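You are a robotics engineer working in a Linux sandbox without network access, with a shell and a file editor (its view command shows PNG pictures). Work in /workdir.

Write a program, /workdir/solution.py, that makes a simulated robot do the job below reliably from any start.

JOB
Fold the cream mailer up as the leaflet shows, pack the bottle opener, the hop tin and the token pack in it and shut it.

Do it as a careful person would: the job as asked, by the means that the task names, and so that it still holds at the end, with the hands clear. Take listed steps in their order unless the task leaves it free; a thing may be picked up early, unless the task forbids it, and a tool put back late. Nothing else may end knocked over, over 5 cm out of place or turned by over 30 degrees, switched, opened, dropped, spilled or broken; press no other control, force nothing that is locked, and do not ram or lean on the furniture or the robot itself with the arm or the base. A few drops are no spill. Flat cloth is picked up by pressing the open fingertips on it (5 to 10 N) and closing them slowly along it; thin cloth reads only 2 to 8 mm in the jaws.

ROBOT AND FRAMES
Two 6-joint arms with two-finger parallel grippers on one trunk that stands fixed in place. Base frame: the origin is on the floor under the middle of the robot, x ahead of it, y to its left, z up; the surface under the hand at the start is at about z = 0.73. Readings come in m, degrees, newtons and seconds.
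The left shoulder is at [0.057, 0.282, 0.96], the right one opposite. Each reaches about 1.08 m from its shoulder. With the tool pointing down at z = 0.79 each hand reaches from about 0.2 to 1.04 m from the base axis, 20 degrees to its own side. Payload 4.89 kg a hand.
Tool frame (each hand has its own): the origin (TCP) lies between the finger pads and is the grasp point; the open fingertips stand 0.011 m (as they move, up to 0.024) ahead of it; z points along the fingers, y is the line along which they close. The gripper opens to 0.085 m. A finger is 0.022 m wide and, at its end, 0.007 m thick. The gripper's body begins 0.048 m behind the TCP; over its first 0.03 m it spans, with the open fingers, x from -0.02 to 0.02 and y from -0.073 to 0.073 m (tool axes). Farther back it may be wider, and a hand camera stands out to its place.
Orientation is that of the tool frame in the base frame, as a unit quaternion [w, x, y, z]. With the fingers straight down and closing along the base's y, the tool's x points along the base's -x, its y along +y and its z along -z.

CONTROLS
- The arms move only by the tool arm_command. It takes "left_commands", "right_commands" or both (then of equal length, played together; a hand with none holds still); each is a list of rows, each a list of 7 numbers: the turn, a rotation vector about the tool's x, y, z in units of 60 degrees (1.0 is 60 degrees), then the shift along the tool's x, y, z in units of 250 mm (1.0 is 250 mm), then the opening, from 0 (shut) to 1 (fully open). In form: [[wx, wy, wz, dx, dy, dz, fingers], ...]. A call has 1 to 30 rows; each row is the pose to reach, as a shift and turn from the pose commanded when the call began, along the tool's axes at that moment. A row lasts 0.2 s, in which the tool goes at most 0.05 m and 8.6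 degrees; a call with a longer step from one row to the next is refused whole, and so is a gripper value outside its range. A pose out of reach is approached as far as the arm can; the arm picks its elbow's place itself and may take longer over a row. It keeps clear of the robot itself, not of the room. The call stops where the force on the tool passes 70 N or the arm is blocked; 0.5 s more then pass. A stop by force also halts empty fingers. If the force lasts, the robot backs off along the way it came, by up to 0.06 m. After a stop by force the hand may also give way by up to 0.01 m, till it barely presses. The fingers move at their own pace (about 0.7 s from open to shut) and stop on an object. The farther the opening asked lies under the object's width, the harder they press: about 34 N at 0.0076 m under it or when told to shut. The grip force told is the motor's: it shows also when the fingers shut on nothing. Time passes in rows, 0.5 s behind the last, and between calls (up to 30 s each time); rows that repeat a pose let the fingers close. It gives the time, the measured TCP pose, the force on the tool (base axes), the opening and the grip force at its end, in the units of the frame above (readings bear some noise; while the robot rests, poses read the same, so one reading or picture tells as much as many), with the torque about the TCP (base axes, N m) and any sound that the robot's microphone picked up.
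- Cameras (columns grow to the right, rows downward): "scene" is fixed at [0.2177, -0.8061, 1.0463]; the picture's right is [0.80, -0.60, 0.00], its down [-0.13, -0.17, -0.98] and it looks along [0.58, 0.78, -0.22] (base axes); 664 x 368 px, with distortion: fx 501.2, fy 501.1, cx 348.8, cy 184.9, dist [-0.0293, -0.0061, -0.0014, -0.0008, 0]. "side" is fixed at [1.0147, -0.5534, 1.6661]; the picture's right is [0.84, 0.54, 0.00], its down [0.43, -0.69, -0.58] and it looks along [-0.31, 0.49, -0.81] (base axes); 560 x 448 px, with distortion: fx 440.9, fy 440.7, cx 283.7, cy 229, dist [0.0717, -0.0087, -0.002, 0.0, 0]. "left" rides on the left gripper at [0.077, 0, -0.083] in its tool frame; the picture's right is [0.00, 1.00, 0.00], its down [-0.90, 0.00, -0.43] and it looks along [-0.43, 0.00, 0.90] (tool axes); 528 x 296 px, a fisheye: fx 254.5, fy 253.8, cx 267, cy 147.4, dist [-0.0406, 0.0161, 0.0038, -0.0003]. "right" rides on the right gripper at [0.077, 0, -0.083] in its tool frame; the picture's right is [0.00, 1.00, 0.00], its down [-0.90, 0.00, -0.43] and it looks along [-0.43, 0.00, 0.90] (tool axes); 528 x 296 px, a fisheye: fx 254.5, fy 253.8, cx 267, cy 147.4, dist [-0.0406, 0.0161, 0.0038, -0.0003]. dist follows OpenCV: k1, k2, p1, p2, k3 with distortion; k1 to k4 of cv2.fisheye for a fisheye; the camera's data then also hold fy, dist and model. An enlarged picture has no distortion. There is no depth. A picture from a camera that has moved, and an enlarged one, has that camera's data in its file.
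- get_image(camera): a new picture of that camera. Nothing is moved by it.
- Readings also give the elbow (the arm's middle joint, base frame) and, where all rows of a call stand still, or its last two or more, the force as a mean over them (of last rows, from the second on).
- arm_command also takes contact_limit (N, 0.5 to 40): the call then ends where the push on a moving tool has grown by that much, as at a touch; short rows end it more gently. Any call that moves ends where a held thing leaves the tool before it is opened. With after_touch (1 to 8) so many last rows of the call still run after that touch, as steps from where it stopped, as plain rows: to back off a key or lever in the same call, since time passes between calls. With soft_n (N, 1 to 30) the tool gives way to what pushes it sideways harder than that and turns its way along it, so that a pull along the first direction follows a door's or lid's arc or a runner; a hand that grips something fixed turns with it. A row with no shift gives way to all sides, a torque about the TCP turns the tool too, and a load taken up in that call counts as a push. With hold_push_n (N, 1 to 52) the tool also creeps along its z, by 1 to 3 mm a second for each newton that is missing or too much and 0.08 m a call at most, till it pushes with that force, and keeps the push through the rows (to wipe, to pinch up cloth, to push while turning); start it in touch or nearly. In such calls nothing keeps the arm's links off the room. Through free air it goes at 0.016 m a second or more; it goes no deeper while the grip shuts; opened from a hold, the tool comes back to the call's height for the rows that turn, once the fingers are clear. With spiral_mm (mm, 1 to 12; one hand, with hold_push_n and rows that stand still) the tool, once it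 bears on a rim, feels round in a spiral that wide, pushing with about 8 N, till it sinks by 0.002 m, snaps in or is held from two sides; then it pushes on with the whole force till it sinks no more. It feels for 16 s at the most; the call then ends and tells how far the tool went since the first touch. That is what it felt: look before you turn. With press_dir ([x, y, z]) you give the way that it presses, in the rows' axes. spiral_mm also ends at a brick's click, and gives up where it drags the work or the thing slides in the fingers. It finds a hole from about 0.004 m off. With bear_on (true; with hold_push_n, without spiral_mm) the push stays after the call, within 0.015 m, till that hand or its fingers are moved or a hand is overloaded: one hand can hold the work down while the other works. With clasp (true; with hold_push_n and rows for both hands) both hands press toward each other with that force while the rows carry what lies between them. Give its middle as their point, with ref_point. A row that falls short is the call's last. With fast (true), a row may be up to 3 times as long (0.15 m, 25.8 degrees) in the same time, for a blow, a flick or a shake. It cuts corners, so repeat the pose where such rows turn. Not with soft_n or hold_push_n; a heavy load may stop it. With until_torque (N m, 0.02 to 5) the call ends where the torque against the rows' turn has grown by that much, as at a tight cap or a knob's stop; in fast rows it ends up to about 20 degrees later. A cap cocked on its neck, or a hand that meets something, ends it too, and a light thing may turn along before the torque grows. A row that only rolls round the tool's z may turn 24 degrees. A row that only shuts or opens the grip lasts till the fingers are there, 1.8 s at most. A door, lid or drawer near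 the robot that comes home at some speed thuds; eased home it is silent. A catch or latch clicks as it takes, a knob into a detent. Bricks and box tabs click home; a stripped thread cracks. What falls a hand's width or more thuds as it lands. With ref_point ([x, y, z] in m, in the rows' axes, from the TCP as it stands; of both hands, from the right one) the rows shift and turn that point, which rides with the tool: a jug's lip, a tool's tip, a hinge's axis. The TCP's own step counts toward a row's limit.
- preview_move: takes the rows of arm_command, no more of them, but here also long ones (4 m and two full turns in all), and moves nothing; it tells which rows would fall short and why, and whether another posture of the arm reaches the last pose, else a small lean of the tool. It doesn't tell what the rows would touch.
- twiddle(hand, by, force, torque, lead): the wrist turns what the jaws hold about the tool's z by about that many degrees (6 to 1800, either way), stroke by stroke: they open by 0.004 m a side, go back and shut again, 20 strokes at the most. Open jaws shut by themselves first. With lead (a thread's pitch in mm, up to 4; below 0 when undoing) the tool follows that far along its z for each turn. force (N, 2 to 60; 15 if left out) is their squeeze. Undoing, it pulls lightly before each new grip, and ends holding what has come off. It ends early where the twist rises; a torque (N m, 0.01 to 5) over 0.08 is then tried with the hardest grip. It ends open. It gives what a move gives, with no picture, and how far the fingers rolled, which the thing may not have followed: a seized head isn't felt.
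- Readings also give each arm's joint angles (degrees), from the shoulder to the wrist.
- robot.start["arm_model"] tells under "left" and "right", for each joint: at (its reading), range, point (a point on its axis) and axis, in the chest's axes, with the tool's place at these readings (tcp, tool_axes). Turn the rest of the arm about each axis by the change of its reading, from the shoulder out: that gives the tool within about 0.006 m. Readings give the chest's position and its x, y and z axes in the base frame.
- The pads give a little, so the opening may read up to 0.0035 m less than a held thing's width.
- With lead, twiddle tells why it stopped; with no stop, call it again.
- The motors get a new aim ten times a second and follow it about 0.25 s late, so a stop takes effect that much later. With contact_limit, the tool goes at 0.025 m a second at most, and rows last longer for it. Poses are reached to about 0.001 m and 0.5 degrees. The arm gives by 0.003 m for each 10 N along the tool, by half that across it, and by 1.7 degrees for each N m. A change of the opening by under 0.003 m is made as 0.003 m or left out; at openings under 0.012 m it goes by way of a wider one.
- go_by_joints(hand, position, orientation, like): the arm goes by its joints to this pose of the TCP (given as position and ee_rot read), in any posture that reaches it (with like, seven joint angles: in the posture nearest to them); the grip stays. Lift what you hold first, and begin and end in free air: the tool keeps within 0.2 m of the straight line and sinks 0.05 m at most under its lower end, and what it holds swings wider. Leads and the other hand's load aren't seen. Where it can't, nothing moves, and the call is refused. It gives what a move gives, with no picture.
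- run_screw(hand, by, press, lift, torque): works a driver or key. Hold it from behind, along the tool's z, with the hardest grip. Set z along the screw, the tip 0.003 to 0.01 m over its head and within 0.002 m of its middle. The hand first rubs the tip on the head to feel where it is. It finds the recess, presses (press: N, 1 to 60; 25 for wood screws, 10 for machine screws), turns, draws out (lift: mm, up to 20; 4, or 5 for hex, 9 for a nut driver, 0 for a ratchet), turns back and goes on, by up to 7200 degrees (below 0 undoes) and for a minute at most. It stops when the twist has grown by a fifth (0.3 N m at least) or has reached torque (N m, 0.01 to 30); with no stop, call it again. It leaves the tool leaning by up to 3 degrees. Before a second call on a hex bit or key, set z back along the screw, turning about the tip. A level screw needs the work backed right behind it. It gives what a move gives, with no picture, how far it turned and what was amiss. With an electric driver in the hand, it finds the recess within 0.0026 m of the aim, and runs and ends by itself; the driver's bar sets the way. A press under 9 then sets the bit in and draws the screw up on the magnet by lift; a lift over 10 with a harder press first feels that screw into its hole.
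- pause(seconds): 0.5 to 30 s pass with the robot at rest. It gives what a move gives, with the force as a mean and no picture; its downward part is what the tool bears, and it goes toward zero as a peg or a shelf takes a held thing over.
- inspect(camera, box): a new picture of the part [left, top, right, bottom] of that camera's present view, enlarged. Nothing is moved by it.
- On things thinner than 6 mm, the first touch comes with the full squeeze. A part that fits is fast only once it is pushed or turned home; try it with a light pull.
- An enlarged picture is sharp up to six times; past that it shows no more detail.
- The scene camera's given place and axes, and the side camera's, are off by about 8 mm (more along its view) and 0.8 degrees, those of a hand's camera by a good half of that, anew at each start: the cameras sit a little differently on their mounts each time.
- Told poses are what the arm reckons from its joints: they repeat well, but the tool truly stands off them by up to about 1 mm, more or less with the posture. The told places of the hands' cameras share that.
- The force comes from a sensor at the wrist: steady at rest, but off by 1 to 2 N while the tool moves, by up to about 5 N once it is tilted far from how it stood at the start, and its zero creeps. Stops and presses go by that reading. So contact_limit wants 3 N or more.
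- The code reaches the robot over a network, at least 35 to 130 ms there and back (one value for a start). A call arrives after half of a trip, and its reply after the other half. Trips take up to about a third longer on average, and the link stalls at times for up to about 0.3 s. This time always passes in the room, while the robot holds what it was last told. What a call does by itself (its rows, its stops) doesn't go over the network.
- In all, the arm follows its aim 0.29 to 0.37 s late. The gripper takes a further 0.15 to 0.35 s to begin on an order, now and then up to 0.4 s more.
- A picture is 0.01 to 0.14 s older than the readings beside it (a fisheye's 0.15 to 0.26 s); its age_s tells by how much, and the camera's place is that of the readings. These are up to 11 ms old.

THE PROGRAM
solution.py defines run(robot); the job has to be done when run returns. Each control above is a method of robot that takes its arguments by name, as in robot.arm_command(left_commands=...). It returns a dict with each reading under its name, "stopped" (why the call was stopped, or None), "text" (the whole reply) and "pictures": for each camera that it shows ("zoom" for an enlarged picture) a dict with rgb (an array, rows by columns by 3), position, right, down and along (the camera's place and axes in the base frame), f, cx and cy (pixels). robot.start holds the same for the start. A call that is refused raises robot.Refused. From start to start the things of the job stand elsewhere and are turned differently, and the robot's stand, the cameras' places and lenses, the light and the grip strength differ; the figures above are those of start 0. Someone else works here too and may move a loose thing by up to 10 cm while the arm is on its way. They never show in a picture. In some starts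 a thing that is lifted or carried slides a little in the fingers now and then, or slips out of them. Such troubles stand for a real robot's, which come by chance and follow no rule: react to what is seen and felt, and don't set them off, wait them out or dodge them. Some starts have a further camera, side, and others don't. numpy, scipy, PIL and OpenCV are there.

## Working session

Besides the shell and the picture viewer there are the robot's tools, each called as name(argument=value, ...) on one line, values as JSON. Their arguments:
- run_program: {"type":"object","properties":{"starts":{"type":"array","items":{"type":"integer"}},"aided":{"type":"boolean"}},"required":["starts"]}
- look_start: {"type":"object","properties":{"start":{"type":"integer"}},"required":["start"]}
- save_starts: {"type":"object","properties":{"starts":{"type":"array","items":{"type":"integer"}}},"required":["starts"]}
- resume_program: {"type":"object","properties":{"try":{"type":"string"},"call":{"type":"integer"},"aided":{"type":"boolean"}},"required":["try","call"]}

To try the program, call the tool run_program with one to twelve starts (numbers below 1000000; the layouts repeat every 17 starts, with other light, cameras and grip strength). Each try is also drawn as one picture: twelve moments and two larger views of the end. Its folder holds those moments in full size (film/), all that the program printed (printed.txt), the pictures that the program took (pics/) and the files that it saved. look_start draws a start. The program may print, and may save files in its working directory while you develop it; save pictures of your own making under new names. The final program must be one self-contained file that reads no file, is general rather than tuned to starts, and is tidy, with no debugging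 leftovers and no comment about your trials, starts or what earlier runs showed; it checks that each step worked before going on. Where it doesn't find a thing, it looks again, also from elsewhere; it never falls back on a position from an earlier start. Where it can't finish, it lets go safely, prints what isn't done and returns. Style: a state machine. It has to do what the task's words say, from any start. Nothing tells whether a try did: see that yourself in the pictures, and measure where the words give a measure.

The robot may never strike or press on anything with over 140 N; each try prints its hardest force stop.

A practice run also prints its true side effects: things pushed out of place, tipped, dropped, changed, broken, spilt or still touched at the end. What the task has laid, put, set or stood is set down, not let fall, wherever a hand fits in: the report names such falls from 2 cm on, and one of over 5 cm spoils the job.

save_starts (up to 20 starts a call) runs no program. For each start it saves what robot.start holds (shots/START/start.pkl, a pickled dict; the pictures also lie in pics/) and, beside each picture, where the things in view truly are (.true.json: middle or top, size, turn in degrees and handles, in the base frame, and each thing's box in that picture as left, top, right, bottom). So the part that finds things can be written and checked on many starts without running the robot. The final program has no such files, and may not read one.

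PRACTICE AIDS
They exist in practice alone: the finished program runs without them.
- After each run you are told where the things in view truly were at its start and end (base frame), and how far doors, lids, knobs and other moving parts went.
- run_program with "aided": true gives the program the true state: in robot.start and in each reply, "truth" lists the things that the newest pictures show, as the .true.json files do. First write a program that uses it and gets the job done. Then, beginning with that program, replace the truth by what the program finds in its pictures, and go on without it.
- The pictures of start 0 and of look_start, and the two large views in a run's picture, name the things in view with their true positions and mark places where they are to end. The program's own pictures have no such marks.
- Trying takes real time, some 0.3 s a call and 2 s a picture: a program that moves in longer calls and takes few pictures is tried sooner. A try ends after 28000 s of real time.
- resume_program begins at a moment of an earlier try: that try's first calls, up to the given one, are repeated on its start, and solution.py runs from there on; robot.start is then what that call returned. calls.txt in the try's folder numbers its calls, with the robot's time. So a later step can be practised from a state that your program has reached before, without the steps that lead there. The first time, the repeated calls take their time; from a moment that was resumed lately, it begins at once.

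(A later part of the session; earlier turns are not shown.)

```bash
cd /workdir; cat src/f_job.py
```

```text
# ---------------------------------------------------------------------------------------------
# The job
# ---------------------------------------------------------------------------------------------

STANDING = 70
CREASED = 87
SHUT = 87
TRIES = {'search_for': 4, 'align_blank': 14, 'clear_away': 5, 'pack': 4, 'crease_wing': 4}


class Job:
    """A state machine: after each state the hands draw back and look, and what they see picks the next."""

    def __init__(self, robot):
        self.rig = Rig(robot)
        self.mailer = self.table = self.route = self.frame = None
        self.items, self.packed, self.underway = {}, {}, {}
        self.latched = set()
        self.touched = []
        self.creased = set()
        self.tries = Counter()
        self.attempt = 0

    @property
    def folds(self):
        return self.mailer.state

    def run(self):
        while True:
            try:
                state, *arguments = step = self.next_state()
                if state is None:
                    print('The mailer is folded, packed and shut.')
                    return
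                self.attempt = self.tries[step]
                self.tries[step] += 1
                if self.attempt >= TRIES.get(state.__name__, 3):
                    break
                state(*arguments)
            except Setback as setback:
                print(f'{state.__name__} {arguments}: {setback}')
                self.retreat()
            if not self.look():
                break
        print('Not done:', ', '.join(self.left_to_do()))

    def next_state(self):
        """The first step of the job that the last look does not show as done."""
        if self.mailer is None:
            return (self.survey,)
        folds = self.folds
        if folds['lid'] < 20:
            for name in ITEMS:
                if name not in self.items and name not in self.packed:
                    return self.search_for, name
            if folds['F'] < 25:
                self.route = plan_route(self.table, self.frame, self.items.values(), self.route and self.route[-1])
            for name in self.items:
                if self.in_the_way(name):
                    return self.clear_away, name
            if folds['F'] < 25 and not self.aligned():
                return (self.align_blank,)
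            if folds['F'] < STANDING or 'F' not in self.creased:
                return (self.raise_front_wall,)
            if folds['B'] < STANDING or 'B' not in self.creased:
                return (self.raise_back_wall,)
            for side in (-1, 1):
                if side not in self.latched and self.open_ears(side):
                    return self.fold_ears, side
            for side in (1, -1):
                if side not in self.latched:
                    return self.roll_side_wall, side
            for name in ITEMS:
                if name not in self.packed:
                    return self.make_room if self.crowded(name) else self.pack, name
                if name in self.underway:
                    return self.repack, name
                if self.push_needed(name):
                    return self.push_home, name
            if 'flap' not in self.creased:
                return (self.crease_flap,)
            for side in (1, -1):
                if folds['w' + SIDE[side]] < CREASED:
                    return self.crease_wing, side
        return (self.shut_lid if folds['lid'] < SHUT else None,)

    def left_to_do(self):
        steps = ['folding the mailer'] * (len(self.latched) < 2)
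        return steps + [f'packing the {name}' for name in ITEMS if name not in self.packed] + ['shutting the lid']

    def aligned(self):
        frame, goal = self.mailer.frame, self.route[-1]
        return -15 < frame.x - goal.x < 13 and abs(frame.y - goal.y) < 18 and abs(wrap(frame.yaw)) < 7

    def open_ears(self, side):
        return [wall for wall in 'FB' if self.folds['e' + wall + SIDE[side]] < STANDING]

    def room_needed(self):
        """The cells of the table that the card and the hands will still sweep."""
        if self.folds['B'] < STANDING:
            return room_to_fold(self.table, self.route if self.folds['F'] < 25 else [self.mailer.frame])
        place = work_place(self.table, self.frame, self.route[-1])
        return self.table.grid.covered(SIDE_ROOM * (len(self.latched) < 2), [place])

    def in_the_way(self, name):
        """Whether an item hinders the folding, or lies too far off to be taken from straight above."""
        grid, item = self.table.grid, self.items[name]
        distance = grid.distance(self.room_needed())[grid.covered(item.model.values(), [item.frame])]
        return (distance.min(initial=np.inf) < ITEM_MARGIN - 5
                or spare_reach(self.hand_for(name), shifted(self.grip_on(name)[1], z=30)) < 20)

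    def crowded(self, name):
        """Whether an item lies so close to the folded box that the gripper has no room over it."""
        return len(self.latched) == 2 and box_distance(self.frame, self.grip_on(name)[1][0]) < HAND_ROOM

    # Moving and looking -------------------------------------------------------------------------

    def go(self, paths, **options):
        """Leads the hands along paths given in the mailer's frame."""
        return self.rig.move({hand: [self.frame(pose) for pose in path] for hand, path in paths.items()}, **options)

    def views_from(self, poses):
        self.rig.move({hand: [within_reach(hand, pose)] * 3 for hand, pose in poses.items()})
        return self.rig.views(poses)

    def overview(self, shift=0):
        """Views of the near and the far part of the table."""
        return [view for x, y, ahead in ((470, 260, 0), (690, 300, 10))
                for view in self.views_from({hand: (np.array([x + shift, (y + shift) * hand, 1150]), aim(ahead), 0)
                                             for hand in HAND})]

    def expect(self, **folds):
        """Notes the folds that a state is about to work on, with the angles they should end at."""
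        self.touched += folds
        self.folds.update(folds)

    def look(self):
        """Finds the mailer, its folds and the items again. Tells whether it could."""
        for attempt in range(3):
            if self.mailer is None:
                return True
            flat = self.folds['F'] < STANDING
            x, y, _ = self.mailer.frame.point((40 * flat, 0, 0))
            stand = Frame(x - 25 * attempt, y, 0)
            try:
                views = self.views_from({hand: stand(looking(hand, 235 + 35 * flat + 60 * attempt)) for hand in HAND})
                standing = [wall for wall in 'FB' if self.folds[wall] > 25 and self.folds['lid'] < 20]
                self.mailer = track(self.mailer, views, list(dict.fromkeys(standing + self.touched)))
            except Setback as setback:
                print('look:', setback)
                continue
            self.frame, self.touched = self.mailer.frame, []
            self.note_items(views)
            return True
        return False

    def note_items(self, views):
        """Follows the items on the table and in the box, as far as the views show them."""
        grid, open_table = self.table.grid, self.open_table(views)
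        for name, known in self.items.items():
            near = np.hypot(grid.x - known.frame.x, grid.y - known.frame.y) < 150
            item = find_item(name, views, grid, open_table & near)
            if item and np.linalg.norm(item.frame.origin - known.frame.origin) > 20:
                self.items[name] = item
        if len(self.latched) < 2 or self.folds['lid'] > 20:
            return
        grid = Grid(self.frame.origin[:2] - 150, self.frame.origin[:2] + 150, 3.0)
        inside = grid.covered([INTERIOR], [self.frame])
        for name in ITEMS:
            for floor in (CARD, CARD + 18) * (name not in self.items):
                item = find_item(name, views, grid, inside, floor, PACKING[name].heading)
                if item:
                    self.packed[name] = item
                    break

    def open_table(self, views):
        """The cells of the table's top that neither the mailer nor anything else covers."""
        grid = self.table.grid
        points = self.frame.local(np.c_[grid.x.ravel(), grid.y.ravel(), np.full(grid.x.size, TABLE + 10)])
        hidden = np.all([self.mailer.hidden(points, view) for view in views], 0).reshape(grid.x.shape)
        return self.table.top & ~self.table.obstacles & ~hidden

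    def retreat(self):
        """Sets down or lets go of what the hands hold, and draws them out of the work."""
        rig = self.rig
        try:
            if rig.load:
                hand, rig.load = rig.load, None
                if rig.gap(hand) > rig.aims[hand][2] + 3:
                    place, rot, opening = rig.aims[hand]
                    rig.move({hand: [(np.array([*place[:2], TABLE + 20]), rot, opening)]}, contact_limit=6)
            for hand in HAND:
                if rig.gap(hand) > max(1.5, rig.aims[hand][2] + 1):
                    rig.move({hand: [opened(rig.aims[hand], min(85, rig.gap(hand) + 14))]})
            paths = {}
            for hand, (place, rot, opening) in rig.aims.items():
                back = place - 140 * rot[:, 2]
                paths[hand] = [within_reach(hand, (back, rot, opening))]
                if self.frame:
                    x, y, z = self.frame.local(back)
                    out = self.frame.point((x, hand * max(hand * y, 290), max(z, 170)))
                    paths[hand] += [(out, rot, opening)] * bool(x > 40 and self.folds['B'] > 20)
            rig.move(paths)
        except Setback as setback:
            print('retreat:', setback)

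    # States: getting ready ----------------------------------------------------------------------

    def survey(self):
        """Finds the blank, the table and the items, and learns how the cameras sit."""
        cameras = self.rig.cameras = {hand: Camera() for hand in HAND}
        views = self.overview(35 * self.attempt)
        for view in views[:2]:
            view.learn_table_colour()
        blank = find_blank(views)
        x, y, _ = blank.frame.point((55, 0, 0))
        views += self.views_from({
            hand: (np.array([min(x, 720), y + 170 * hand, 1060]), aim(0, -12 * hand, 80 * hand), 0) for hand in HAND})
        blank.fit(views, windows=(9, 7, 5, 3, 2, 2), mounts=[camera.mount for camera in cameras.values()])
        if min(blank.support(views[:2]), blank.support(views[-2:])) < 0.5:
            raise Setback('the flat mailer is not in sight')
        self.mailer, self.frame, self.table = blank, blank.frame, Table(views, blank)
        self.folds.update({name: 0.0 for name in MAILER if name != 'base'})
        for name in ITEMS:
            item = find_item(name, views, self.table.grid, self.open_table(views))
            if item:
                self.items[name] = item

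    def search_for(self, name):
        """Looks over the table for an item. If that fails, the box is slid out from under what may lean on it."""
        if self.attempt and name in self.underway:
            hand, _ = self.underway[name]
            self.hold_box(-hand, Frame(self.frame.x, self.frame.y - 60 * hand, 0))
            self.release_box(-hand)
        views = self.overview(35 * self.attempt - 35)
        item = find_item(name, views, self.table.grid, self.open_table(views))
        if item is None:
            raise Setback('it is not in sight')
        self.items[name] = item

    def clear_away(self, name):
        """Moves an item that lies in the way of the folding to a free spot."""
        hand = self.hand_for(name)
        grip = self.pick_up(hand, name)
        item = self.items[name]
        others = [other for other in self.items.values() if other is not item]
        x, y = parking_place(self.table, self.room_needed(), item, others, hand, self.route[-1].y)
        there = shifted(grip, x - item.frame.x, y - item.frame.y)
        del self.items[name]
        self.rig.move({hand: [shifted(grip, z=28), shifted(there, z=28), shifted(there, z=10)]}, step=35)
        self.set_down(hand, there, 20)
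        item.state.update(x=x, y=y)
        self.items[name] = item
        self.spot(hand, name)

    def align_blank(self):
        """Slides and turns the flat blank toward the table's edge, one finger in a notch at each end."""
        frames, notches, roll = plan_stroke(self.table, self.route)
        if len(frames) < 2:
            raise Setback('the fingers cannot get at the blank')

        def upright(hand, place, gap, z):
            return place(notch_finger(notches[hand], roll, gap, z))

        def fingers(places, gap, z):
            return {hand: [leant(hand, upright(hand, place, gap, z + table[hand]), leans[hand]) for place in places]
                    for hand in HAND}

        leans = {hand: max(lean_needed(hand, upright(hand, place, 5, 0), 60) for place in frames) for hand in HAND}
        table = dict.fromkeys(HAND, 0)
        views = self.views_from({hand: upright(hand, frames[0], 5, 110) for hand in HAND})
        self.mailer = track(self.mailer, views, [])
        seen = self.mailer.frame
        if np.hypot(seen.x - frames[0].x, seen.y - frames[0].y) > 8 or abs(wrap(seen.yaw - frames[0].yaw)) > 3:
            raise Setback('the blank has been moved')
        self.rig.move(fingers([seen], 5, 12))
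        self.rig.move(fingers([seen], 5, 3), contact_limit=8)
        self.rig.move(fingers([seen] * 2, 5, -1))
        table = {hand: self.rig.tip_height(hand) for hand in HAND}
        log('   table', table)  # dev
        if max(table.values()) > 2.4:
            raise Setback('a finger came down on the card')
        skim = max(0.5 - 0.1 * self.attempt, 0.2)
        self.rig.move(fingers([seen], 5, skim))
        self.rig.move(fingers([seen] + frames[1:] + frames[-1:], 2, skim), step=8)
        self.folds.update(x=frames[-1].x, y=frames[-1].y, yaw=frames[-1].yaw)
        self.rig.move({hand: fingers(frames[-1:], 4, 3)[hand] + fingers(frames[-1:], 4, 60)[hand] for hand in HAND})

    # States: folding ----------------------------------------------------------------------------

    def raise_front_wall(self):
        """Lifts the overhanging wall from below and bends it well past upright, so that it stays up."""
        seen = self.folds['F']
        self.expect(F=84)
        hold = touching((18, 10, CARD), EZ, aim(0, -28))
        angles = [a for a in (*range(0, 130, 10), 128, 135, 141, 146, 146) if a > seen - 15]
        start = front_wall_finger(angles[0])
        self.go({1: [shifted(hold, z=60), shifted(hold, z=3)], -1: [shifted(start, -10, 0, 90), shifted(start, -10)]})
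        self.rig.bear_down(1, 22)
        self.go({-1: [shifted(start, z=-12)] + [front_wall_finger(a) for a in angles if a <= 30]}, step=10)
        self.go({-1: [front_wall_finger(a) for a in angles if 30 < a <= 120]}, step=6)
        self.go({-1: [front_wall_finger(a) for a in angles if a > 120]}, step=2)
< truncated lines 305-370 >
....go({hand: [shifted(pinching(hand, 88, 30, 45 * hand), z=85)]})

    def fold_ears(self, side):
        """Sweeps the ears of one side far into the box; they spring back to a right angle."""
        walls = self.open_ears(side)
        self.expect(**{'e' + wall + SIDE[side]: 84 for wall in walls})
        self.hold_box(-side)
        self.go({side: [shifted(ear_finger(side, 'F', 88, 0, 6), 0, 75 * side, 90)]})
        for wall in walls:
            standing, start, deepest = (88, -20, 146) if wall == 'F' else (self.folds['B'], -58, 152)

            def finger(angle, gap=0):
                return ear_finger(side, wall, standing, angle, gap)

            sweep = (start / 2, 0, 15, 30, 50, 70, 90, 110, 125, 138, deepest, deepest)
            approach = [shifted(finger(0, 6), y=75 * side), shifted(finger(start, 6), y=45 * side), finger(start, 6)]
            self.go({side: approach + [finger(a) for a in sweep]})
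            self.rig.wait(3 + 4 * self.attempt)
            self.go({side: [finger(a) for a in (130, 110, 90, 70)] + [shifted(finger(70), y=75 * side)]})
        self.go({side: [aside(side)]})
        self.release_box(-side)

    def roll_side_wall(self, side):
        """Raises a side, rolls its inner wall over the ears and presses the tabs into their slots."""
        holder, first = -side, not self.latched
        self.expect(**side_folds(side, 90, 85, 95))
        self.hold_box(holder)
        if first:
            self.straighten_back_wall(side)
        low = touching((-10, 226 * side, 2), EZ, aim(0, -45 * side))
        tipped = swung(pinching(holder, 80 if first else 88, 0, 45 * holder), EX, side * (6 if first else 7),
                       (0, holder * (200 if first else 103), 0))
        self.go({side: [shifted(low, 0, 45 * side, 110)]})
        self.go({side: [shifted(low, 0, 35 * side, 60), shifted(low, y=30 * side)], holder: [tipped]}, swing=6)
        self.go({side: [low]}, step=15)
        self.go({holder: [pinching(holder, 89, 0, 45 * holder)], side: [side_lifter(side, 17)]}, step=20, swing=4)
        if self.rig.force(holder)[2] > 12:
            raise Setback('the front wall slid in the jaws')
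        self.go({side: [side_lifter(side, a) for a in (25, 35, 45)]
                 + [side_pusher(side, a) for a in (55, 65, 75, 85, 90)]
                 + [side_pusher(side, 90, a) for a in (15, 30)]})
        self.go({side: [side_roller(side, rolled, lean, 60, y) for rolled, lean, y in (
            *[(30, 45, 213)] * 3, (45, 42, 213), (60, 38, 215), (75, 32, 218), (90, 25, 220), (102, 18, 222),
            (115, 12, 224))]})
        grip = self.squeeze_side(side)
        self.go({side: [shifted(grip, z=-5)] * 2})
        self.go({side: [shifted(opened(grip, 30), z=-5)]})
        top = touching((-10, 97 * side, 67), EZ, aim())
        self.go({side: [shifted(opened(grip, 30), z=70)] + [shifted(top, z=25)] * 5 + [shifted(top, z=2)]})
        for depth in (7, 10):
            self.go({side: [shifted(top, z=-depth)] * 3}, step=4)
            if self.rig.clicks >= 2:
                break
        else:
            raise Setback('the tabs did not click home')
        self.latched.add(side)
        self.rig.clicks, self.touched = 0, []
        self.folds.update(side_folds(side, 90, 85, 95), **{'e' + wall + SIDE[side]: 90 for wall in 'FB'})
        self.go({side: [shifted(top, z=40), aside(side)]})
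        self.release_box(holder)

    def squeeze_side(self, side):
        """Shuts the jaws in stages till the inner wall lies flat on the ears; returns that grip."""
        grip = opened(side_roller(side, 180, 0), 0)
        for _ in range(3):
            for rolled in (135, 150, 165, 180):
                self.go({side: [side_roller(side, rolled, 0)] * 2})
                if np.linalg.norm(self.rig.force(side)) > 30:
                    raise Setback('the inner wall jams')
            self.go({side: [grip]})
            if self.rig.gap(side) < 11.5:
                return grip
            self.go({side: [opened(grip, 36)]})
        raise Setback('the inner wall does not lie flat')

    def straighten_back_wall(self, side):
        """Pushes the lid's wing till the back wall is upright, so that the ears clear the wall's top."""
        def finger(angle):
            return pushing({'B': angle}, 'w' + SIDE[side], 200, 130 * side, aim(-10, -45 * side))

        self.go({side: [shifted(finger(68), y=70 * side)] + [finger(a) for a in (68, 80, 86, 91, 91)]})
        self.go({side: [finger(80), shifted(finger(80), y=60 * side)]})

    # States: packing ----------------------------------------------------------------------------

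    def hand_for(self, name):
        return 1 if self.items[name].frame.y > (self.route[-1] if self.folds['F'] < 25 else self.frame).y else -1

    def grip_on(self, name):
        """The roll on the item that keeps the hand's camera nearest to the robot, and that grip."""
        item, packing = self.items[name], PACKING[name]
        if SYMMETRY[name] < 90:
            item.state['yaw'] = 0.0
        roll = min(packing.rolls, key=lambda roll: abs(wrap(roll - item.frame.yaw)))
        return roll, item.frame(packing.grip(roll))

    def spot(self, hand, name):
        """Looks at an item from close above; tells how far it lies from where it was thought to."""
        above = shifted(opened(self.grip_on(name)[1], 0), z=135)
        known = self.items.pop(name).frame.origin[:2]
        for shift in ((0, 0, 0), (0, 70 * hand, 20), (-60, 40 * hand, 40)):
            views = self.views_from({hand: shifted(above, *shift)})
            item = find_item(name, views, Grid(known - 160, known + 160, 3.0))
            if item:
                self.items[name] = item
                return np.linalg.norm(item.frame.origin[:2] - known)
        raise Setback('it is no longer there')

    def pick_up(self, hand, name):
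        """Shuts the jaws on an item on the table; returns the grip."""
        width = PACKING[name].width
        if self.folds['B'] > 25:
            self.go({hand: [aside(hand)], -hand: [aside(-hand)]})
        if self.spot(hand, name) > 15:
            self.spot(hand, name)
        if self.crowded(name):
            raise Setback('it lies too close to the box')
        grip = within_reach(hand, opened(self.grip_on(name)[1], min(85, width + 28)), 30)
        self.rig.move({hand: [within_reach(hand, shifted(grip, z=100))] * 3 + [shifted(grip, z=22)]})
        return self.seize(hand, grip, width)

    def seize(self, hand, grip, width):
        """Lowers the open jaws round an item of that width and shuts them; returns the grip."""
        if self.rig.move({hand: [grip]}, contact_limit=6):
            raise Setback('a finger came down on something')
        grip = opened(grip, width - 8)
        self.rig.move({hand: [grip]})
        if abs(self.rig.gap(hand) - width) > 4.5:
            raise Setback('the jaws missed it')
        self.rig.load = hand
        return grip

    def set_down(self, hand, grip, clearance):
        """Lowers what the hand holds till it touches, opens the jaws by the clearance and lifts them."""
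        rig = self.rig
        if rig.gap(hand) < grip[2] + 3:
            raise Setback('it slipped out of the jaws')
        rig.move({hand: [shifted(grip, z=-1)]}, contact_limit=5)
        log('   set down %.1f' % (rig.position(hand)[2] - grip[0][2]))  # dev
        free = opened(rig.aims[hand], min(85, grip[2] + 8 + clearance))
        rig.load = None
        rig.move({hand: [free]})
        rig.move({hand: [shifted(free, *(-100 * free[1][:, 2]))]})

    def make_room(self, name):
        """Slides the box away from an item that lies too close to it."""
        holder = -self.hand_for(name)
        others = [item.frame.origin for other, item in self.items.items() if other != name]
        self.hold_box(holder, roomy_place(self.frame, self.grip_on(name)[1][0], others))
        self.release_box(holder)

    def pack(self, name):
        """Carries an item in front of the upright lid and sets it down in the box."""
        hand, packing = self.hand_for(name), PACKING[name]
        grip = self.pick_up(hand, name)
        roll = self.grip_on(name)[0] - packing.heading if name == 'bottle opener' else 0
        rot = aim(*packing.lean, wrap(roll))
        height = CARD + 4 + packing.width / 2 * abs(rot[2, 1])
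        down = opened(tip_at((*packing.spot, height), rot, packing.width), grip[2])
        beside = shifted(down, -45 - packing.spot[0], 270 * hand - packing.spot[1], 82)
        over = shifted(down, -25 * abs(rot[0, 1]), 0, 82)
        del self.items[name]
        self.underway[name] = hand, down
        self.rig.move({hand: [shifted(grip, z=28)]})
        self.go({hand: [(beside[0], DOWN, grip[2]), beside, over, shifted(down, z=75), shifted(down, z=24)]}, step=35)
        self.set_down(hand, self.frame(down), 6)
        del self.underway[name]
        self.go({hand: [shifted(aside(hand), y=-100 * hand)]})

    def repack(self, name):
        """Takes up an item that has slipped into the box, and sets it down at its spot."""
        (hand, down), packing, seen = self.underway.pop(name), PACKING[name], self.packed[name].frame
        x, y, _ = self.frame.local(seen.point((packing.along, 0, 0)))
        askew = wrap(seen.yaw - self.frame.yaw - packing.heading, min(180, SYMMETRY[name]))
        grip = swung(shifted(down, x - packing.spot[0], y - packing.spot[1]), EZ, askew, (x, y, 0))
        wide = opened(grip, packing.width + 10)
        self.go({hand: [shifted(wide, -15, 0, 110)] * 3 + [shifted(wide, z=70)], -hand: [aside(-hand)]})
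        self.seize(hand, self.frame(wide), packing.width)
        self.go({hand: [shifted(grip, z=8), shifted(down, z=8)]}, step=10)
        self.set_down(hand, self.frame(down), 6)
        self.go({hand: [shifted(aside(hand), y=-100 * hand)]})

    def push_needed(self, name):
        """How far the item packed last is still to be pushed to leave room for the next."""
        if list(self.packed)[-1] != name or self.tries[self.push_home, name] >= 2:
            return 0
        x, y, _ = self.frame.local(self.packed[name].frame.origin)
        distance = {'bottle opener': 37 - x, 'hop tin': 58 - y}.get(name, 0)
        return distance if distance > 3.5 and (name == 'hop tin' or x > -12) else 0

    def push_home(self, name):
        """Pushes the opener back toward the lid, or the tin toward the left wall."""
        item, distance = self.packed[name], self.push_needed(name)
        x, y, _ = self.frame.local(item.frame.origin)
        if name == 'bottle opener':
            way = EX
            start, end = (tip_at((x - 26.5 + travel, y - 10, CARD + 5), turn(EZ, -5.7) @ aim(lean), 62)
                          for travel, lean in ((-7, 0), (distance, 8)))
        else:
            way = EY
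            start, end = (touching((x, y - 27 + travel, CARD + 4), -EY, aim(), 4.5) for travel in (-6, distance))
        self.go({1: [shifted(start, -15, 0, 110), shifted(start, z=90), shifted(start, z=22)], -1: [aside(-1)]})
        if self.go({1: [start]}, contact_limit=6):
            raise Setback('a finger came down on something')
        self.go({1: [end, end]}, step=8)
        self.go({1: [shifted(end, *(-5 * way)), shifted(end, *(-5 * way - 110 * end[1][:, 2]))]})

    # States: shutting ---------------------------------------------------------------------------

    def crease_flap(self):
        standing = self.folds['B']
        self.folds['flap'] = 38
        self.hold_box(-1)
        wide = flap_grip(standing, 0, 45)
        self.go({1: [shifted(wide, 0, 90, 25), shifted(wide, 0, 70, 25), wide]})
        self.go({1: [flap_grip(standing, 0, 0)]})
        if not 1.5 < self.rig.gap(1) < 5:
            raise Setback('the jaws missed the flap')
        self.go({1: [flap_grip(standing, a, 0) for a in (*np.linspace(8, 85, 11), *np.linspace(77, 47, 5))]})
        self.creased.add('flap')
        self.go({1: [flap_grip(standing, 47, 20)]})
        self.go({1: [shifted(flap_grip(standing, 47, 20), 0, 130, 10), aside(1)]})
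        self.release_box(-1)

    def crease_wing(self, side):
        """Squeezes a wing almost flat onto the lid; it springs back to a little over a right angle."""
        self.expect(**{'w' + SIDE[side]: 92})
        behind = wing_grip(side, 0, 48, 80, opening=60, gap=15)
        sweep = [wing_grip(side, angle, out, standing, lid, 60) for angle, out, standing, lid in (
            (0, 48, 85, 0), (12, 48, 91, 3), (28, 48, 92, 4), (45, 48, 92, 4), (60, 47, 92, 3), (75, 46, 91, 2),
            (90, 44, 89, 0), (105, 42, 87, 0), (120, 39, 86, 0), (132, 36, 86, 0))]
        self.hold_box(-side)
        self.go({side: [shifted(behind, -60, 80 * side, 30), shifted(behind, 0, 45 * side, 15), behind] + sweep})
        self.go({side: [wing_grip(side, a, 34, 86) for a in (142, 142, 152, 152, 163, 163)]})
        self.rig.wait(2 + 5 * self.attempt)
        self.go({side: sweep[-1:] * 3 + sweep[-2:4:-1] + [shifted(sweep[5], 0, 80 * side, 20), aside(side)]})
        self.release_box(-side)

    def shut_lid(self):
        """Brings the lid down with the flap tucked under it, the other hand backing the box, and presses it shut."""
        seen = self.folds['lid']
        self.expect(lid=91)
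        backing = pushing({'B': 90}, 'B', 110, 75, aim(-14, -58), -1.5)
        over = astride_lid(0, 42, -10, 40, 75)
        self.go({1: [aside(1), shifted(backing, 25, 170, 60), shifted(backing, 20, 0, 5)],
                 -1: [shifted(over, -20, -200, 50)]})
        self.go({1: [backing] * 2}, step=10)
        if seen < 75:
            self.go({-1: [shifted(over, z=35), over]})
            self.go({-1: [astride_lid(*stage, 75) for stage in (
                (4, 55, -10, 40), (12, 66, -10, 42), (22, 74, -8, 44), (32, 82, -4, 45), (32, 82, -4, 45))]}, step=7)
            if self.rig.gap(-1) > 78.5:
                raise Setback('the flap slipped between the jaws')
            for stage in ((42, 90, 2, 44), (48, 100, 10, 41), (53, 110, 17, 39), (58, 118, 22, 37),
                          (63, 116, 24, 37), (68, 112, 25, 37)):
                self.go({-1: [astride_lid(*stage)] * 2}, step=15)
                self.check_lid_yields()
            self.go({-1: [on_lid(69, 20)] * 2})
            for lid, lean in ((74, 15), (80, 10), (85, 5), (89, 3)):
                self.go({-1: [on_lid(lid, lean)]}, step=8)
                self.check_lid_yields()
            self.go({-1: [shifted(on_lid(89, 3), z=40)]})
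        self.folds['flap'] = 89
        presses = [pushing({'B': 90, 'lid': a}, 'lid', 228, 0, aim(10)) for a in (70, 78, 84, 88, 90, 92, 92)]
        self.go({-1: [shifted(presses[0], z=10)] * 3 + presses})
        self.rig.wait(3)
        self.go({-1: [shifted(presses[-1], z=100)],
                 1: [shifted(backing, 20, 0, 10), shifted(backing, 20, 170, 100), aside(1)]})

    def check_lid_yields(self):
        if np.linalg.norm(self.rig.force(-1)) > 18:
            raise Setback('the lid meets something')


def run(robot):
    Job(robot).run()
```

run_program(starts=[443,447,448,449,460,464,465,466,477,481], aided=true)

```text
start 443: the program ran to its end; ended at 626 s after 327 calls; force stops 0; side effects: none; picture: runs/059_start443/film.png
truly, at the start (base frame, m): cream mailer middle [0.666, 0.11, 0.731], turned -88.0 degrees; bottle opener middle [0.716, 0.437, 0.739], turned 91.0 degrees; cream mailer inside top [0.67, 0.11, 0.733], turned -88.0 degrees; hop tin middle [0.805, 0.394, 0.739], turned -58.0 degrees; token pack middle [0.705, -0.196, 0.739], turned -145.0 degrees; cream mailer right inner wall middle [0.672, -0.095, 0.731], turned to 0.0 degrees (shut 90.0, open 0.0); cream mailer right wall top middle [0.671, -0.06, 0.731], turned to 0.0 degrees (shut 90.0, open 0.0); cream mailer right front ear middle [0.578, -0.02, 0.731], turned to -0.0 degrees (shut 90.0, open 0.0); cream mailer right outer wall middle [0.67, -0.025, 0.731], turned to 0.0 degrees (shut 90.0, open 0.0); cream mailer right back ear middle [0.761, -0.015, 0.731], turned to 0.0 degrees (shut 90.0, open 0.0); cream mailer front wall middle [0.573, 0.107, 0.731], turned to 0.0 degrees (shut 90.0, open 0.0); cream mailer back wall middle [0.759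, 0.112, 0.731], turned to -0.0 degrees (shut 90.0, open 0.0); cream mailer right lid wing middle [0.855, 0.0, 0.731], turned to 0.0 degrees (shut 90.0, open 0.0); cream mailer left inner wall middle [0.66, 0.314, 0.731], turned to 0.0 degrees (shut 90.0, open 0.0); cream mailer left front ear middle [0.57, 0.234, 0.731], turned to -0.0 degrees (shut 90.0, open 0.0); cream mailer left wall top middle [0.661, 0.279, 0.731], turned to 0.0 degrees (shut 90.0, open 0.0)
truly, at the end (base frame, m): cream mailer middle [0.616, -0.049, 0.731], turned -89.0 degrees; bottle opener middle [0.655, -0.049, 0.742], turned -90.0 degrees; cream mailer inside top [0.62, -0.049, 0.733], turned -89.0 degrees; hop tin middle [0.597, 0.01, 0.742], turned -61.0 degrees; token pack middle [0.599, -0.077, 0.742], turned -90.0 degrees; cream mailer left wall top middle [0.615, 0.051, 0.795], turned to 86.8 degrees (shut 90.0, open 0.0); cream mailer right wall top middle [0.617, -0.15, 0.795], turned to 85.7 degrees (shut 90.0, open 0.0); cream mailer right front ear middle [0.583, -0.15, 0.762], turned to 89.5 degrees (shut 90.0, open 0.0); cream mailer left front ear middle [0.58, 0.05, 0.762], turned to 89.5 degrees (shut 90.0, open 0.0); cream mailer right lid wing middle [0.618, -0.141, 0.769], turned to 91.3 degrees (shut 90.0, open 0.0); cream mailer left lid wing middle [0.615, 0.042, 0.769], turned to 91.6 degrees (shut 90.0, open 0.0); cream mailer left outer wall middle [0.615, 0.054, 0.763], turned to 89.6 degrees (shut 90.0, open 0.0); cream mailer right outer wall middle [0.618, -0.153, 0.763], turned to 89.6 degrees (shut 90.0, open 0.0); cream mailer right inner wall middle [0.617, -0.146, 0.764], turned to 93.7 degrees (shut 90.0, open 0.0); cream mailer left inner wall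 middle [0.615, 0.047, 0.764], turned to 92.6 degrees (shut 90.0, open 0.0); cream mailer left back ear middle [0.648, 0.051, 0.761], turned to 89.6 degrees (shut 90.0, open 0.0)
truly, parts that move: cream mailer right inner wall turns from 90 (shut) to 0 (open) degrees: 0 at the start, 0 to 108 on the way, 93.7 at the end; cream mailer right wall top turns from 90 (shut) to 0 (open) degrees: 0 at the start, 0 to 99.5 on the way, 85.7 at the end; cream mailer right front ear turns from 90 (shut) to 0 (open) degrees: -0 at the start, -16.5 to 138 on the way, 89.5 at the end; cream mailer right outer wall turns from 90 (shut) to 0 (open) degrees: 0 at the start, 0 to 90.4 on the way, 89.6 at the end; cream mailer right back ear turns from 90 (shut) to 0 (open) degrees: 0 at the start, -40.9 to 142.9 on the way, 89.5 at the end; cream mailer front wall turns from 90 (shut) to 0 (open) degrees: 0 at the start, 0 to 142.2 on the way, 89.2 at the end; cream mailer back wall turns from 90 (shut) to 0 (open) degrees: -0 at the start, -0.2 to 151.2 on the way, 91 at the end; cream mailer right lid wing turns from 90 (shut) to 0 (open) degrees: 0 at the start, 0 to 161.7 on the way, 91.3 at the end
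pack ['bottle opener']: forced drop at 150
clear_away ['bottle opener']: it is no longer there
retreat: a pose was out of reach
The mailer is folded, packed and shut.

start 447: the program ran to its end; ended at 664 s after 343 calls; force stops 0; side effects: none; picture: runs/059_start447/film.png
truly, at the start (base frame, m): cream mailer middle [0.607, -0.006, 0.731], turned -107.0 degrees; bottle opener middle [0.546, 0.314, 0.739], turned -37.0 degrees; cream mailer inside top [0.611, -0.007, 0.733], turned -107.0 degrees; hop tin middle [0.664, 0.386, 0.739], turned 82.0 degrees; token pack middle [0.641, -0.401, 0.739], turned -175.0 degrees; cream mailer right back ear middle [0.658, -0.155, 0.731], turned to 0.0 degrees (shut 90.0, open 0.0); cream mailer right outer wall middle [0.568, -0.136, 0.731], turned to 0.0 degrees (shut 90.0, open 0.0); cream mailer right wall top middle [0.558, -0.169, 0.731], turned to 0.0 degrees (shut 90.0, open 0.0); cream mailer left inner wall middle [0.666, 0.189, 0.731], turned to 0.0 degrees (shut 90.0, open 0.0); cream mailer right inner wall middle [0.548, -0.202, 0.731], turned to 0.0 degrees (shut 90.0, open 0.0); cream mailer left wall top middle [0.656, 0.156, 0.731], turned to 0.0 degrees (shut 90.0, open 0.0); cream mailer left front ear middle [0.556, 0.142, 0.731], turned to -0.0 degrees (shut 90.0, open 0.0); cream mailer right lid wing middle [0.751, -0.17, 0.731], turned to 0.0 degrees (shut 90.0, open 0.0); cream mailer right front ear middle [0.482, -0.102, 0.731], turned to -0.0 degrees (shut 90.0, open 0.0); cream mailer left outer wall middle [0.646, 0.123, 0.731], turned to 0.0 degrees (shut 90.0, open 0.0); cream mailer back wall middle [0.696, -0.033, 0.731], turned to -0.0 degrees (shut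 90.0, open 0.0)
truly, at the end (base frame, m): cream mailer middle [0.563, -0.085, 0.731], turned -89.0 degrees; bottle opener middle [0.6, -0.084, 0.742], turned -90.0 degrees; cream mailer inside top [0.567, -0.085, 0.733], turned -89.0 degrees; hop tin middle [0.543, -0.026, 0.742], turned 83.0 degrees; token pack middle [0.544, -0.112, 0.742], turned -89.0 degrees; cream mailer left wall top middle [0.561, 0.015, 0.795], turned to 90.3 degrees (shut 90.0, open 0.0); cream mailer right wall top middle [0.565, -0.185, 0.794], turned to 91.1 degrees (shut 90.0, open 0.0); cream mailer left front ear middle [0.527, 0.015, 0.762], turned to 89.5 degrees (shut 90.0, open 0.0); cream mailer right front ear middle [0.531, -0.185, 0.762], turned to 89.5 degrees (shut 90.0, open 0.0); cream mailer left lid wing middle [0.562, 0.007, 0.769], turned to 90.7 degrees (shut 90.0, open 0.0); cream mailer left outer wall middle [0.561, 0.019, 0.763], turned to 89.6 degrees (shut 90.0, open 0.0); cream mailer right lid wing middle [0.565, -0.177, 0.769], turned to 90.2 degrees (shut 90.0, open 0.0); cream mailer right outer wall middle [0.565, -0.188, 0.763], turned to 89.6 degrees (shut 90.0, open 0.0); cream mailer left inner wall middle [0.561, 0.012, 0.763], turned to 89.0 degrees (shut 90.0, open 0.0); cream mailer right inner wall middle [0.565, -0.181, 0.763], turned to 88.2 degrees (shut 90.0, open 0.0); cream mailer left back ear middle [0.595, 0.016, 0.761], turned to 89.6 degrees (shut 90.0, open 0.0)
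truly, parts that move: cream mailer right back ear turns from 90 (shut) to 0 (open) degrees: 0 at the start, -53.7 to 141.8 on the way, 89.5 at the end; cream mailer right outer wall turns from 90 (shut) to 0 (open) degrees: 0 at the start, 0 to 90.4 on the way, 89.6 at the end; cream mailer right wall top turns from 90 (shut) to 0 (open) degrees: 0 at the start, 0 to 99.6 on the way, 91.1 at the end; cream mailer left inner wall turns from 90 (shut) to 0 (open) degrees: 0 at the start, 0 to 99.2 on the way, 89 at the end; cream mailer right inner wall turns from 90 (shut) to 0 (open) degrees: 0 at the start, 0 to 99.2 on the way, 88.2 at the end; cream mailer left wall top turns from 90 (shut) to 0 (open) degrees: 0 at the start, -0.3 to 99.3 on the way, 90.3 at the end; cream mailer left front ear turns from 90 (shut) to 0 (open) degrees: -0 at the start, -12.5 to 142.3 on the way, 89.5 at the end; cream mailer right lid wing turns from 90 (shut) to 0 (open) degrees: 0 at the start, 0 to 159.3 on the way, 90.2 at the end
pack ['bottle opener']: forced drop at 120
search_for ['bottle opener']: it is not in sight
The mailer is folded, packed and shut.

start 448: the program ran to its end; ended at 614 s after 298 calls; force stops 0; side effects: gift opener was dropped, not set down; bottle opener was let fall 5 cm into its place; picture: runs/059_start448/film.png
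truly, at the start (base frame, m): cream mailer middle [0.656, -0.008, 0.731], turned -102.0 degrees; bottle opener middle [0.634, 0.326, 0.739], turned -9.0 degrees; cream mailer inside top [0.66, -0.009, 0.733], turned -102.0 degrees; hop tin middle [0.783, 0.359, 0.739], turned -113.0 degrees; token pack middle [0.737, -0.275, 0.739], turned -65.0 degrees; cream mailer right inner wall middle [0.612, -0.207, 0.731], turned to 0.0 degrees (shut 90.0, open 0.0); cream mailer right wall top middle [0.619, -0.174, 0.731], turned to 0.0 degrees (shut 90.0, open 0.0); cream mailer right outer wall middle [0.626, -0.14, 0.731], turned to 0.0 degrees (shut 90.0, open 0.0); cream mailer right back ear middle [0.718, -0.152, 0.731], turned to 0.0 degrees (shut 90.0, open 0.0); cream mailer right front ear middle [0.539, -0.112, 0.731], turned to -0.0 degrees (shut 90.0, open 0.0); cream mailer right lid wing middle [0.812, -0.161, 0.731], turned to 0.0 degrees (shut 90.0, open 0.0); cream mailer back wall middle [0.747, -0.028, 0.731], turned to -0.0 degrees (shut 90.0, open 0.0); cream mailer left front ear middle [0.594, 0.136, 0.731], turned to -0.0 degrees (shut 90.0, open 0.0); cream mailer left inner wall middle [0.7, 0.191, 0.731], turned to 0.0 degrees (shut 90.0, open 0.0); cream mailer front wall middle [0.565, 0.012, 0.731], turned to 0.0 degrees (shut 90.0, open 0.0); cream mailer lid middle [0.836, -0.048, 0.731], turned to -0.0 degrees (shut 90.0, open 0.0)
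truly, at the end (base frame, m): cream mailer middle [0.578, 0.002, 0.731], turned -90.0 degrees; bottle opener middle [0.538, 0.03, 0.744], turned -88.0 degrees; cream mailer inside top [0.582, 0.002, 0.733], turned -90.0 degrees; hop tin middle [0.606, 0.05, 0.742], turned -128.0 degrees; token pack middle [0.558, -0.029, 0.747], turned -93.0 degrees; cream mailer right wall top middle [0.577, -0.098, 0.795], turned to 89.8 degrees (shut 90.0, open 0.0); cream mailer left wall top middle [0.578, 0.102, 0.795], turned to 89.4 degrees (shut 90.0, open 0.0); cream mailer left front ear middle [0.544, 0.102, 0.762], turned to 89.5 degrees (shut 90.0, open 0.0); cream mailer right front ear middle [0.543, -0.098, 0.762], turned to 89.5 degrees (shut 90.0, open 0.0); cream mailer right lid wing middle [0.577, -0.089, 0.769], turned to 92.2 degrees (shut 90.0, open 0.0); cream mailer left lid wing middle [0.579, 0.094, 0.769], turned to 91.4 degrees (shut 90.0, open 0.0); cream mailer right outer wall middle [0.577, -0.101, 0.763], turned to 89.6 degrees (shut 90.0, open 0.0); cream mailer left outer wall middle [0.578, 0.106, 0.763], turned to 89.6 degrees (shut 90.0, open 0.0); cream mailer right inner wall middle [0.577, -0.094, 0.764], turned to 89.6 degrees (shut 90.0, open 0.0); cream mailer left inner wall middle [0.578, 0.098, 0.764], turned to 90.0 degrees (shut 90.0, open 0.0); cream mailer right back ear middle [0.611, -0.098, 0.761], turned to 89.6 degrees (shut 90.0, open 0.0)
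truly, parts that move: cream mailer right inner wall turns from 90 (shut) to 0 (open) degrees: 0 at the start, 0 to 108.9 on the way, 89.6 at the end; cream mailer right wall top turns from 90 (shut) to 0 (open) degrees: 0 at the start, 0 to 99.6 on the way, 89.8 at the end; cream mailer right outer wall turns from 90 (shut) to 0 (open) degrees: 0 at the start, 0 to 90.4 on the way, 89.6 at the end; cream mailer right back ear turns from 90 (shut) to 0 (open) degrees: 0 at the start, -49.3 to 143.4 on the way, 89.6 at the end; cream mailer right front ear turns from 90 (shut) to 0 (open) degrees: -0 at the start, -12.2 to 144.8 on the way, 89.5 at the end; cream mailer right lid wing turns from 90 (shut) to 0 (open) degrees: 0 at the start, 0 to 162.2 on the way, 92.2 at the end; cream mailer back wall turns from 90 (shut) to 0 (open) degrees: -0 at the start, -0.4 to 153.4 on the way, 91.1 at the end; cream mailer left front ear turns from 90 (shut) to 0 (open) degrees: -0 at the start, -12.2 to 142.1 on the way, 89.5 at the end
pack ['bottle opener']: forced drop at 90
repack ['bottle opener']: a finger came down on something
pack ['token pack']: a finger came down on something
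The mailer is folded, packed and shut.

start 449: the program ran to its end; ended at 631 s after 311 calls; force stops 0; side effects: gift opener was dropped, not set down; bottle opener was let fall 7 cm into its place; token pack was let fall 3 cm into its place; picture: runs/059_start449/film.png
truly, at the start (base frame, m): cream mailer middle [0.687, 0.038, 0.731], turned -134.0 degrees; bottle opener middle [0.69, 0.38, 0.739], turned 91.0 degrees; cream mailer inside top [0.69, 0.035, 0.733], turned -134.0 degrees; hop tin middle [0.808, 0.316, 0.739], turned -44.0 degrees; token pack middle [0.67, -0.349, 0.739], turned -160.0 degrees; cream mailer right back ear middle [0.664, -0.118, 0.731], turned to 0.0 degrees (shut 90.0, open 0.0); cream mailer right inner wall middle [0.544, -0.108, 0.731], turned to 0.0 degrees (shut 90.0, open 0.0); cream mailer right wall top middle [0.568, -0.084, 0.731], turned to 0.0 degrees (shut 90.0, open 0.0); cream mailer right outer wall middle [0.593, -0.059, 0.731], turned to 0.0 degrees (shut 90.0, open 0.0); cream mailer right lid wing middle [0.739, -0.175, 0.731], turned to 0.0 degrees (shut 90.0, open 0.0); cream mailer right front ear middle [0.533, 0.011, 0.731], turned to -0.0 degrees (shut 90.0, open 0.0); cream mailer back wall middle [0.754, -0.028, 0.731], turned to -0.0 degrees (shut 90.0, open 0.0); cream mailer lid middle [0.819, -0.092, 0.731], turned to -0.0 degrees (shut 90.0, open 0.0); cream mailer left front ear middle [0.711, 0.193, 0.731], turned to -0.0 degrees (shut 90.0, open 0.0); cream mailer front wall middle [0.621, 0.103, 0.731], turned to 0.0 degrees (shut 90.0, open 0.0); cream mailer tuck flap middle [0.882, -0.153, 0.731], turned to -0.0 degrees (shut 90.0, open 0.0)
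truly, at the end (base frame, m): cream mailer middle [0.606, 0.001, 0.731], turned -87.0 degrees; bottle opener middle [0.593, 0.033, 0.742], turned -97.0 degrees; cream mailer inside top [0.61, 0.001, 0.733], turned -87.0 degrees; hop tin middle [0.57, 0.042, 0.755], turned -41.0 degrees; token pack middle [0.589, -0.039, 0.75], turned -89.0 degrees; cream mailer left wall top middle [0.599, 0.101, 0.795], turned to 87.1 degrees (shut 90.0, open 0.0); cream mailer right wall top middle [0.612, -0.099, 0.795], turned to 86.0 degrees (shut 90.0, open 0.0); cream mailer left lid wing middle [0.597, 0.092, 0.782], turned to 90.8 degrees (shut 90.0, open 0.0); cream mailer right lid wing middle [0.608, -0.091, 0.782], turned to 90.7 degrees (shut 90.0, open 0.0); cream mailer left front ear middle [0.565, 0.099, 0.762], turned to 89.5 degrees (shut 90.0, open 0.0); cream mailer right front ear middle [0.577, -0.101, 0.762], turned to 89.5 degrees (shut 90.0, open 0.0); cream mailer left outer wall middle [0.599, 0.104, 0.763], turned to 89.6 degrees (shut 90.0, open 0.0); cream mailer left inner wall middle [0.6, 0.097, 0.764], turned to 92.3 degrees (shut 90.0, open 0.0); cream mailer right outer wall middle [0.612, -0.102, 0.763], turned to 89.6 degrees (shut 90.0, open 0.0); cream mailer right inner wall middle [0.611, -0.095, 0.764], turned to 93.4 degrees (shut 90.0, open 0.0); cream mailer left back ear middle [0.633, 0.103, 0.762], turned to 89.5 degrees (shut 90.0, open 0.0)
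truly, parts that move: cream mailer right back ear turns from 90 (shut) to 0 (open) degrees: 0 at the start, -49.9 to 141.8 on the way, 89.5 at the end; cream mailer right inner wall turns from 90 (shut) to 0 (open) degrees: 0 at the start, 0 to 108.4 on the way, 93.4 at the end; cream mailer right wall top turns from 90 (shut) to 0 (open) degrees: 0 at the start, 0 to 99.5 on the way, 86 at the end; cream mailer right outer wall turns from 90 (shut) to 0 (open) degrees: 0 at the start, 0 to 90.4 on the way, 89.6 at the end; cream mailer right lid wing turns from 90 (shut) to 0 (open) degrees: 0 at the start, 0 to 160.3 on the way, 90.7 at the end; cream mailer right front ear turns from 90 (shut) to 0 (open) degrees: -0 at the start, -12.1 to 143.7 on the way, 89.5 at the end; cream mailer back wall turns from 90 (shut) to 0 (open) degrees: -0 at the start, -0.5 to 153.5 on the way, 90.4 at the end; cream mailer lid turns from 90 (shut) to 0 (open) degrees: -0 at the start, -5.8 to 80.1 on the way, 79.3 at the end
clear_away ['bottle opener']: the jaws missed it
pack ['bottle opener']: forced drop at 50
repack ['bottle opener']: a finger came down on something
push_home ['hop tin']: a finger came down on something
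push_home ['hop tin']: a finger came down on something
Not done: shutting the lid

start 460: the program ran to its end; ended at 568 s after 274 calls; force stops 0; side effects: gift opener was dropped, not set down; bottle opener was let fall 8 cm into its place; token pack was let fall 3 cm into its place; picture: runs/059_start460/film.png
truly, at the start (base frame, m): cream mailer middle [0.666, 0.11, 0.731], turned -88.0 degrees; bottle opener middle [0.716, 0.437, 0.739], turned 91.0 degrees; cream mailer inside top [0.67, 0.11, 0.733], turned -88.0 degrees; hop tin middle [0.805, 0.394, 0.739], turned -58.0 degrees; token pack middle [0.705, -0.196, 0.739], turned -145.0 degrees; cream mailer right front ear middle [0.578, -0.02, 0.731], turned to -0.0 degrees (shut 90.0, open 0.0); cream mailer right inner wall middle [0.672, -0.095, 0.731], turned to 0.0 degrees (shut 90.0, open 0.0); cream mailer right wall top middle [0.671, -0.06, 0.731], turned to 0.0 degrees (shut 90.0, open 0.0); cream mailer right outer wall middle [0.67, -0.025, 0.731], turned to 0.0 degrees (shut 90.0, open 0.0); cream mailer front wall middle [0.573, 0.107, 0.731], turned to 0.0 degrees (shut 90.0, open 0.0); cream mailer right back ear middle [0.761, -0.015, 0.731], turned to 0.0 degrees (shut 90.0, open 0.0); cream mailer left inner wall middle [0.66, 0.314, 0.731], turned to 0.0 degrees (shut 90.0, open 0.0); cream mailer back wall middle [0.759, 0.112, 0.731], turned to -0.0 degrees (shut 90.0, open 0.0); cream mailer left wall top middle [0.661, 0.279, 0.731], turned to 0.0 degrees (shut 90.0, open 0.0); cream mailer right lid wing middle [0.855, 0.0, 0.731], turned to 0.0 degrees (shut 90.0, open 0.0); cream mailer left outer wall middle [0.662, 0.245, 0.731], turned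 to 0.0 degrees (shut 90.0, open 0.0)
truly, at the end (base frame, m): cream mailer middle [0.616, 0.004, 0.731], turned -89.0 degrees; bottle opener middle [0.607, 0.018, 0.742], turned -90.0 degrees; cream mailer inside top [0.62, 0.004, 0.733], turned -89.0 degrees; hop tin middle [0.585, 0.043, 0.755], turned -66.0 degrees; token pack middle [0.584, -0.038, 0.751], turned -89.0 degrees; cream mailer right wall top middle [0.618, -0.096, 0.795], turned to 88.5 degrees (shut 90.0, open 0.0); cream mailer left wall top middle [0.613, 0.104, 0.795], turned to 87.1 degrees (shut 90.0, open 0.0); cream mailer right front ear middle [0.583, -0.097, 0.762], turned to 89.5 degrees (shut 90.0, open 0.0); cream mailer left front ear middle [0.579, 0.103, 0.762], turned to 89.5 degrees (shut 90.0, open 0.0); cream mailer right lid wing middle [0.618, -0.087, 0.769], turned to 92.7 degrees (shut 90.0, open 0.0); cream mailer left lid wing middle [0.614, 0.095, 0.769], turned to 92.0 degrees (shut 90.0, open 0.0); cream mailer right outer wall middle [0.618, -0.1, 0.763], turned to 89.6 degrees (shut 90.0, open 0.0); cream mailer left outer wall middle [0.613, 0.107, 0.763], turned to 89.6 degrees (shut 90.0, open 0.0); cream mailer right inner wall middle [0.618, -0.093, 0.764], turned to 90.9 degrees (shut 90.0, open 0.0); cream mailer left inner wall middle [0.614, 0.1, 0.764], turned to 92.2 degrees (shut 90.0, open 0.0); cream mailer left back ear middle [0.647, 0.105, 0.761], turned to 89.5 degrees (shut 90.0, open 0.0)
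truly, parts that move: cream mailer right front ear turns from 90 (shut) to 0 (open) degrees: -0 at the start, -14.1 to 142.3 on the way, 89.5 at the end; cream mailer right inner wall turns from 90 (shut) to 0 (open) degrees: 0 at the start, 0 to 107.1 on the way, 90.9 at the end; cream mailer right wall top turns from 90 (shut) to 0 (open) degrees: 0 at the start, 0 to 99.6 on the way, 88.5 at the end; cream mailer right outer wall turns from 90 (shut) to 0 (open) degrees: 0 at the start, 0 to 90.4 on the way, 89.6 at the end; cream mailer front wall turns from 90 (shut) to 0 (open) degrees: 0 at the start, 0 to 141.6 on the way, 89.2 at the end; cream mailer right back ear turns from 90 (shut) to 0 (open) degrees: 0 at the start, -48.3 to 144 on the way, 89.5 at the end; cream mailer left inner wall turns from 90 (shut) to 0 (open) degrees: 0 at the start, 0 to 109 on the way, 92.2 at the end; cream mailer back wall turns from 90 (shut) to 0 (open) degrees: -0 at the start, -0.4 to 153.1 on the way, 90.7 at the end
pack ['bottle opener']: forced drop at 15
repack ['bottle opener']: a finger came down on something
push_home ['hop tin']: a finger came down on something
push_home ['hop tin']: a finger came down on something
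The mailer is folded, packed and shut.

start 464: the program ran to its end; ended at 574 s after 279 calls; force stops 0; side effects: gift tin was dropped, not set down; hop tin was let fall 8 cm into its place; picture: runs/059_start464/film.png
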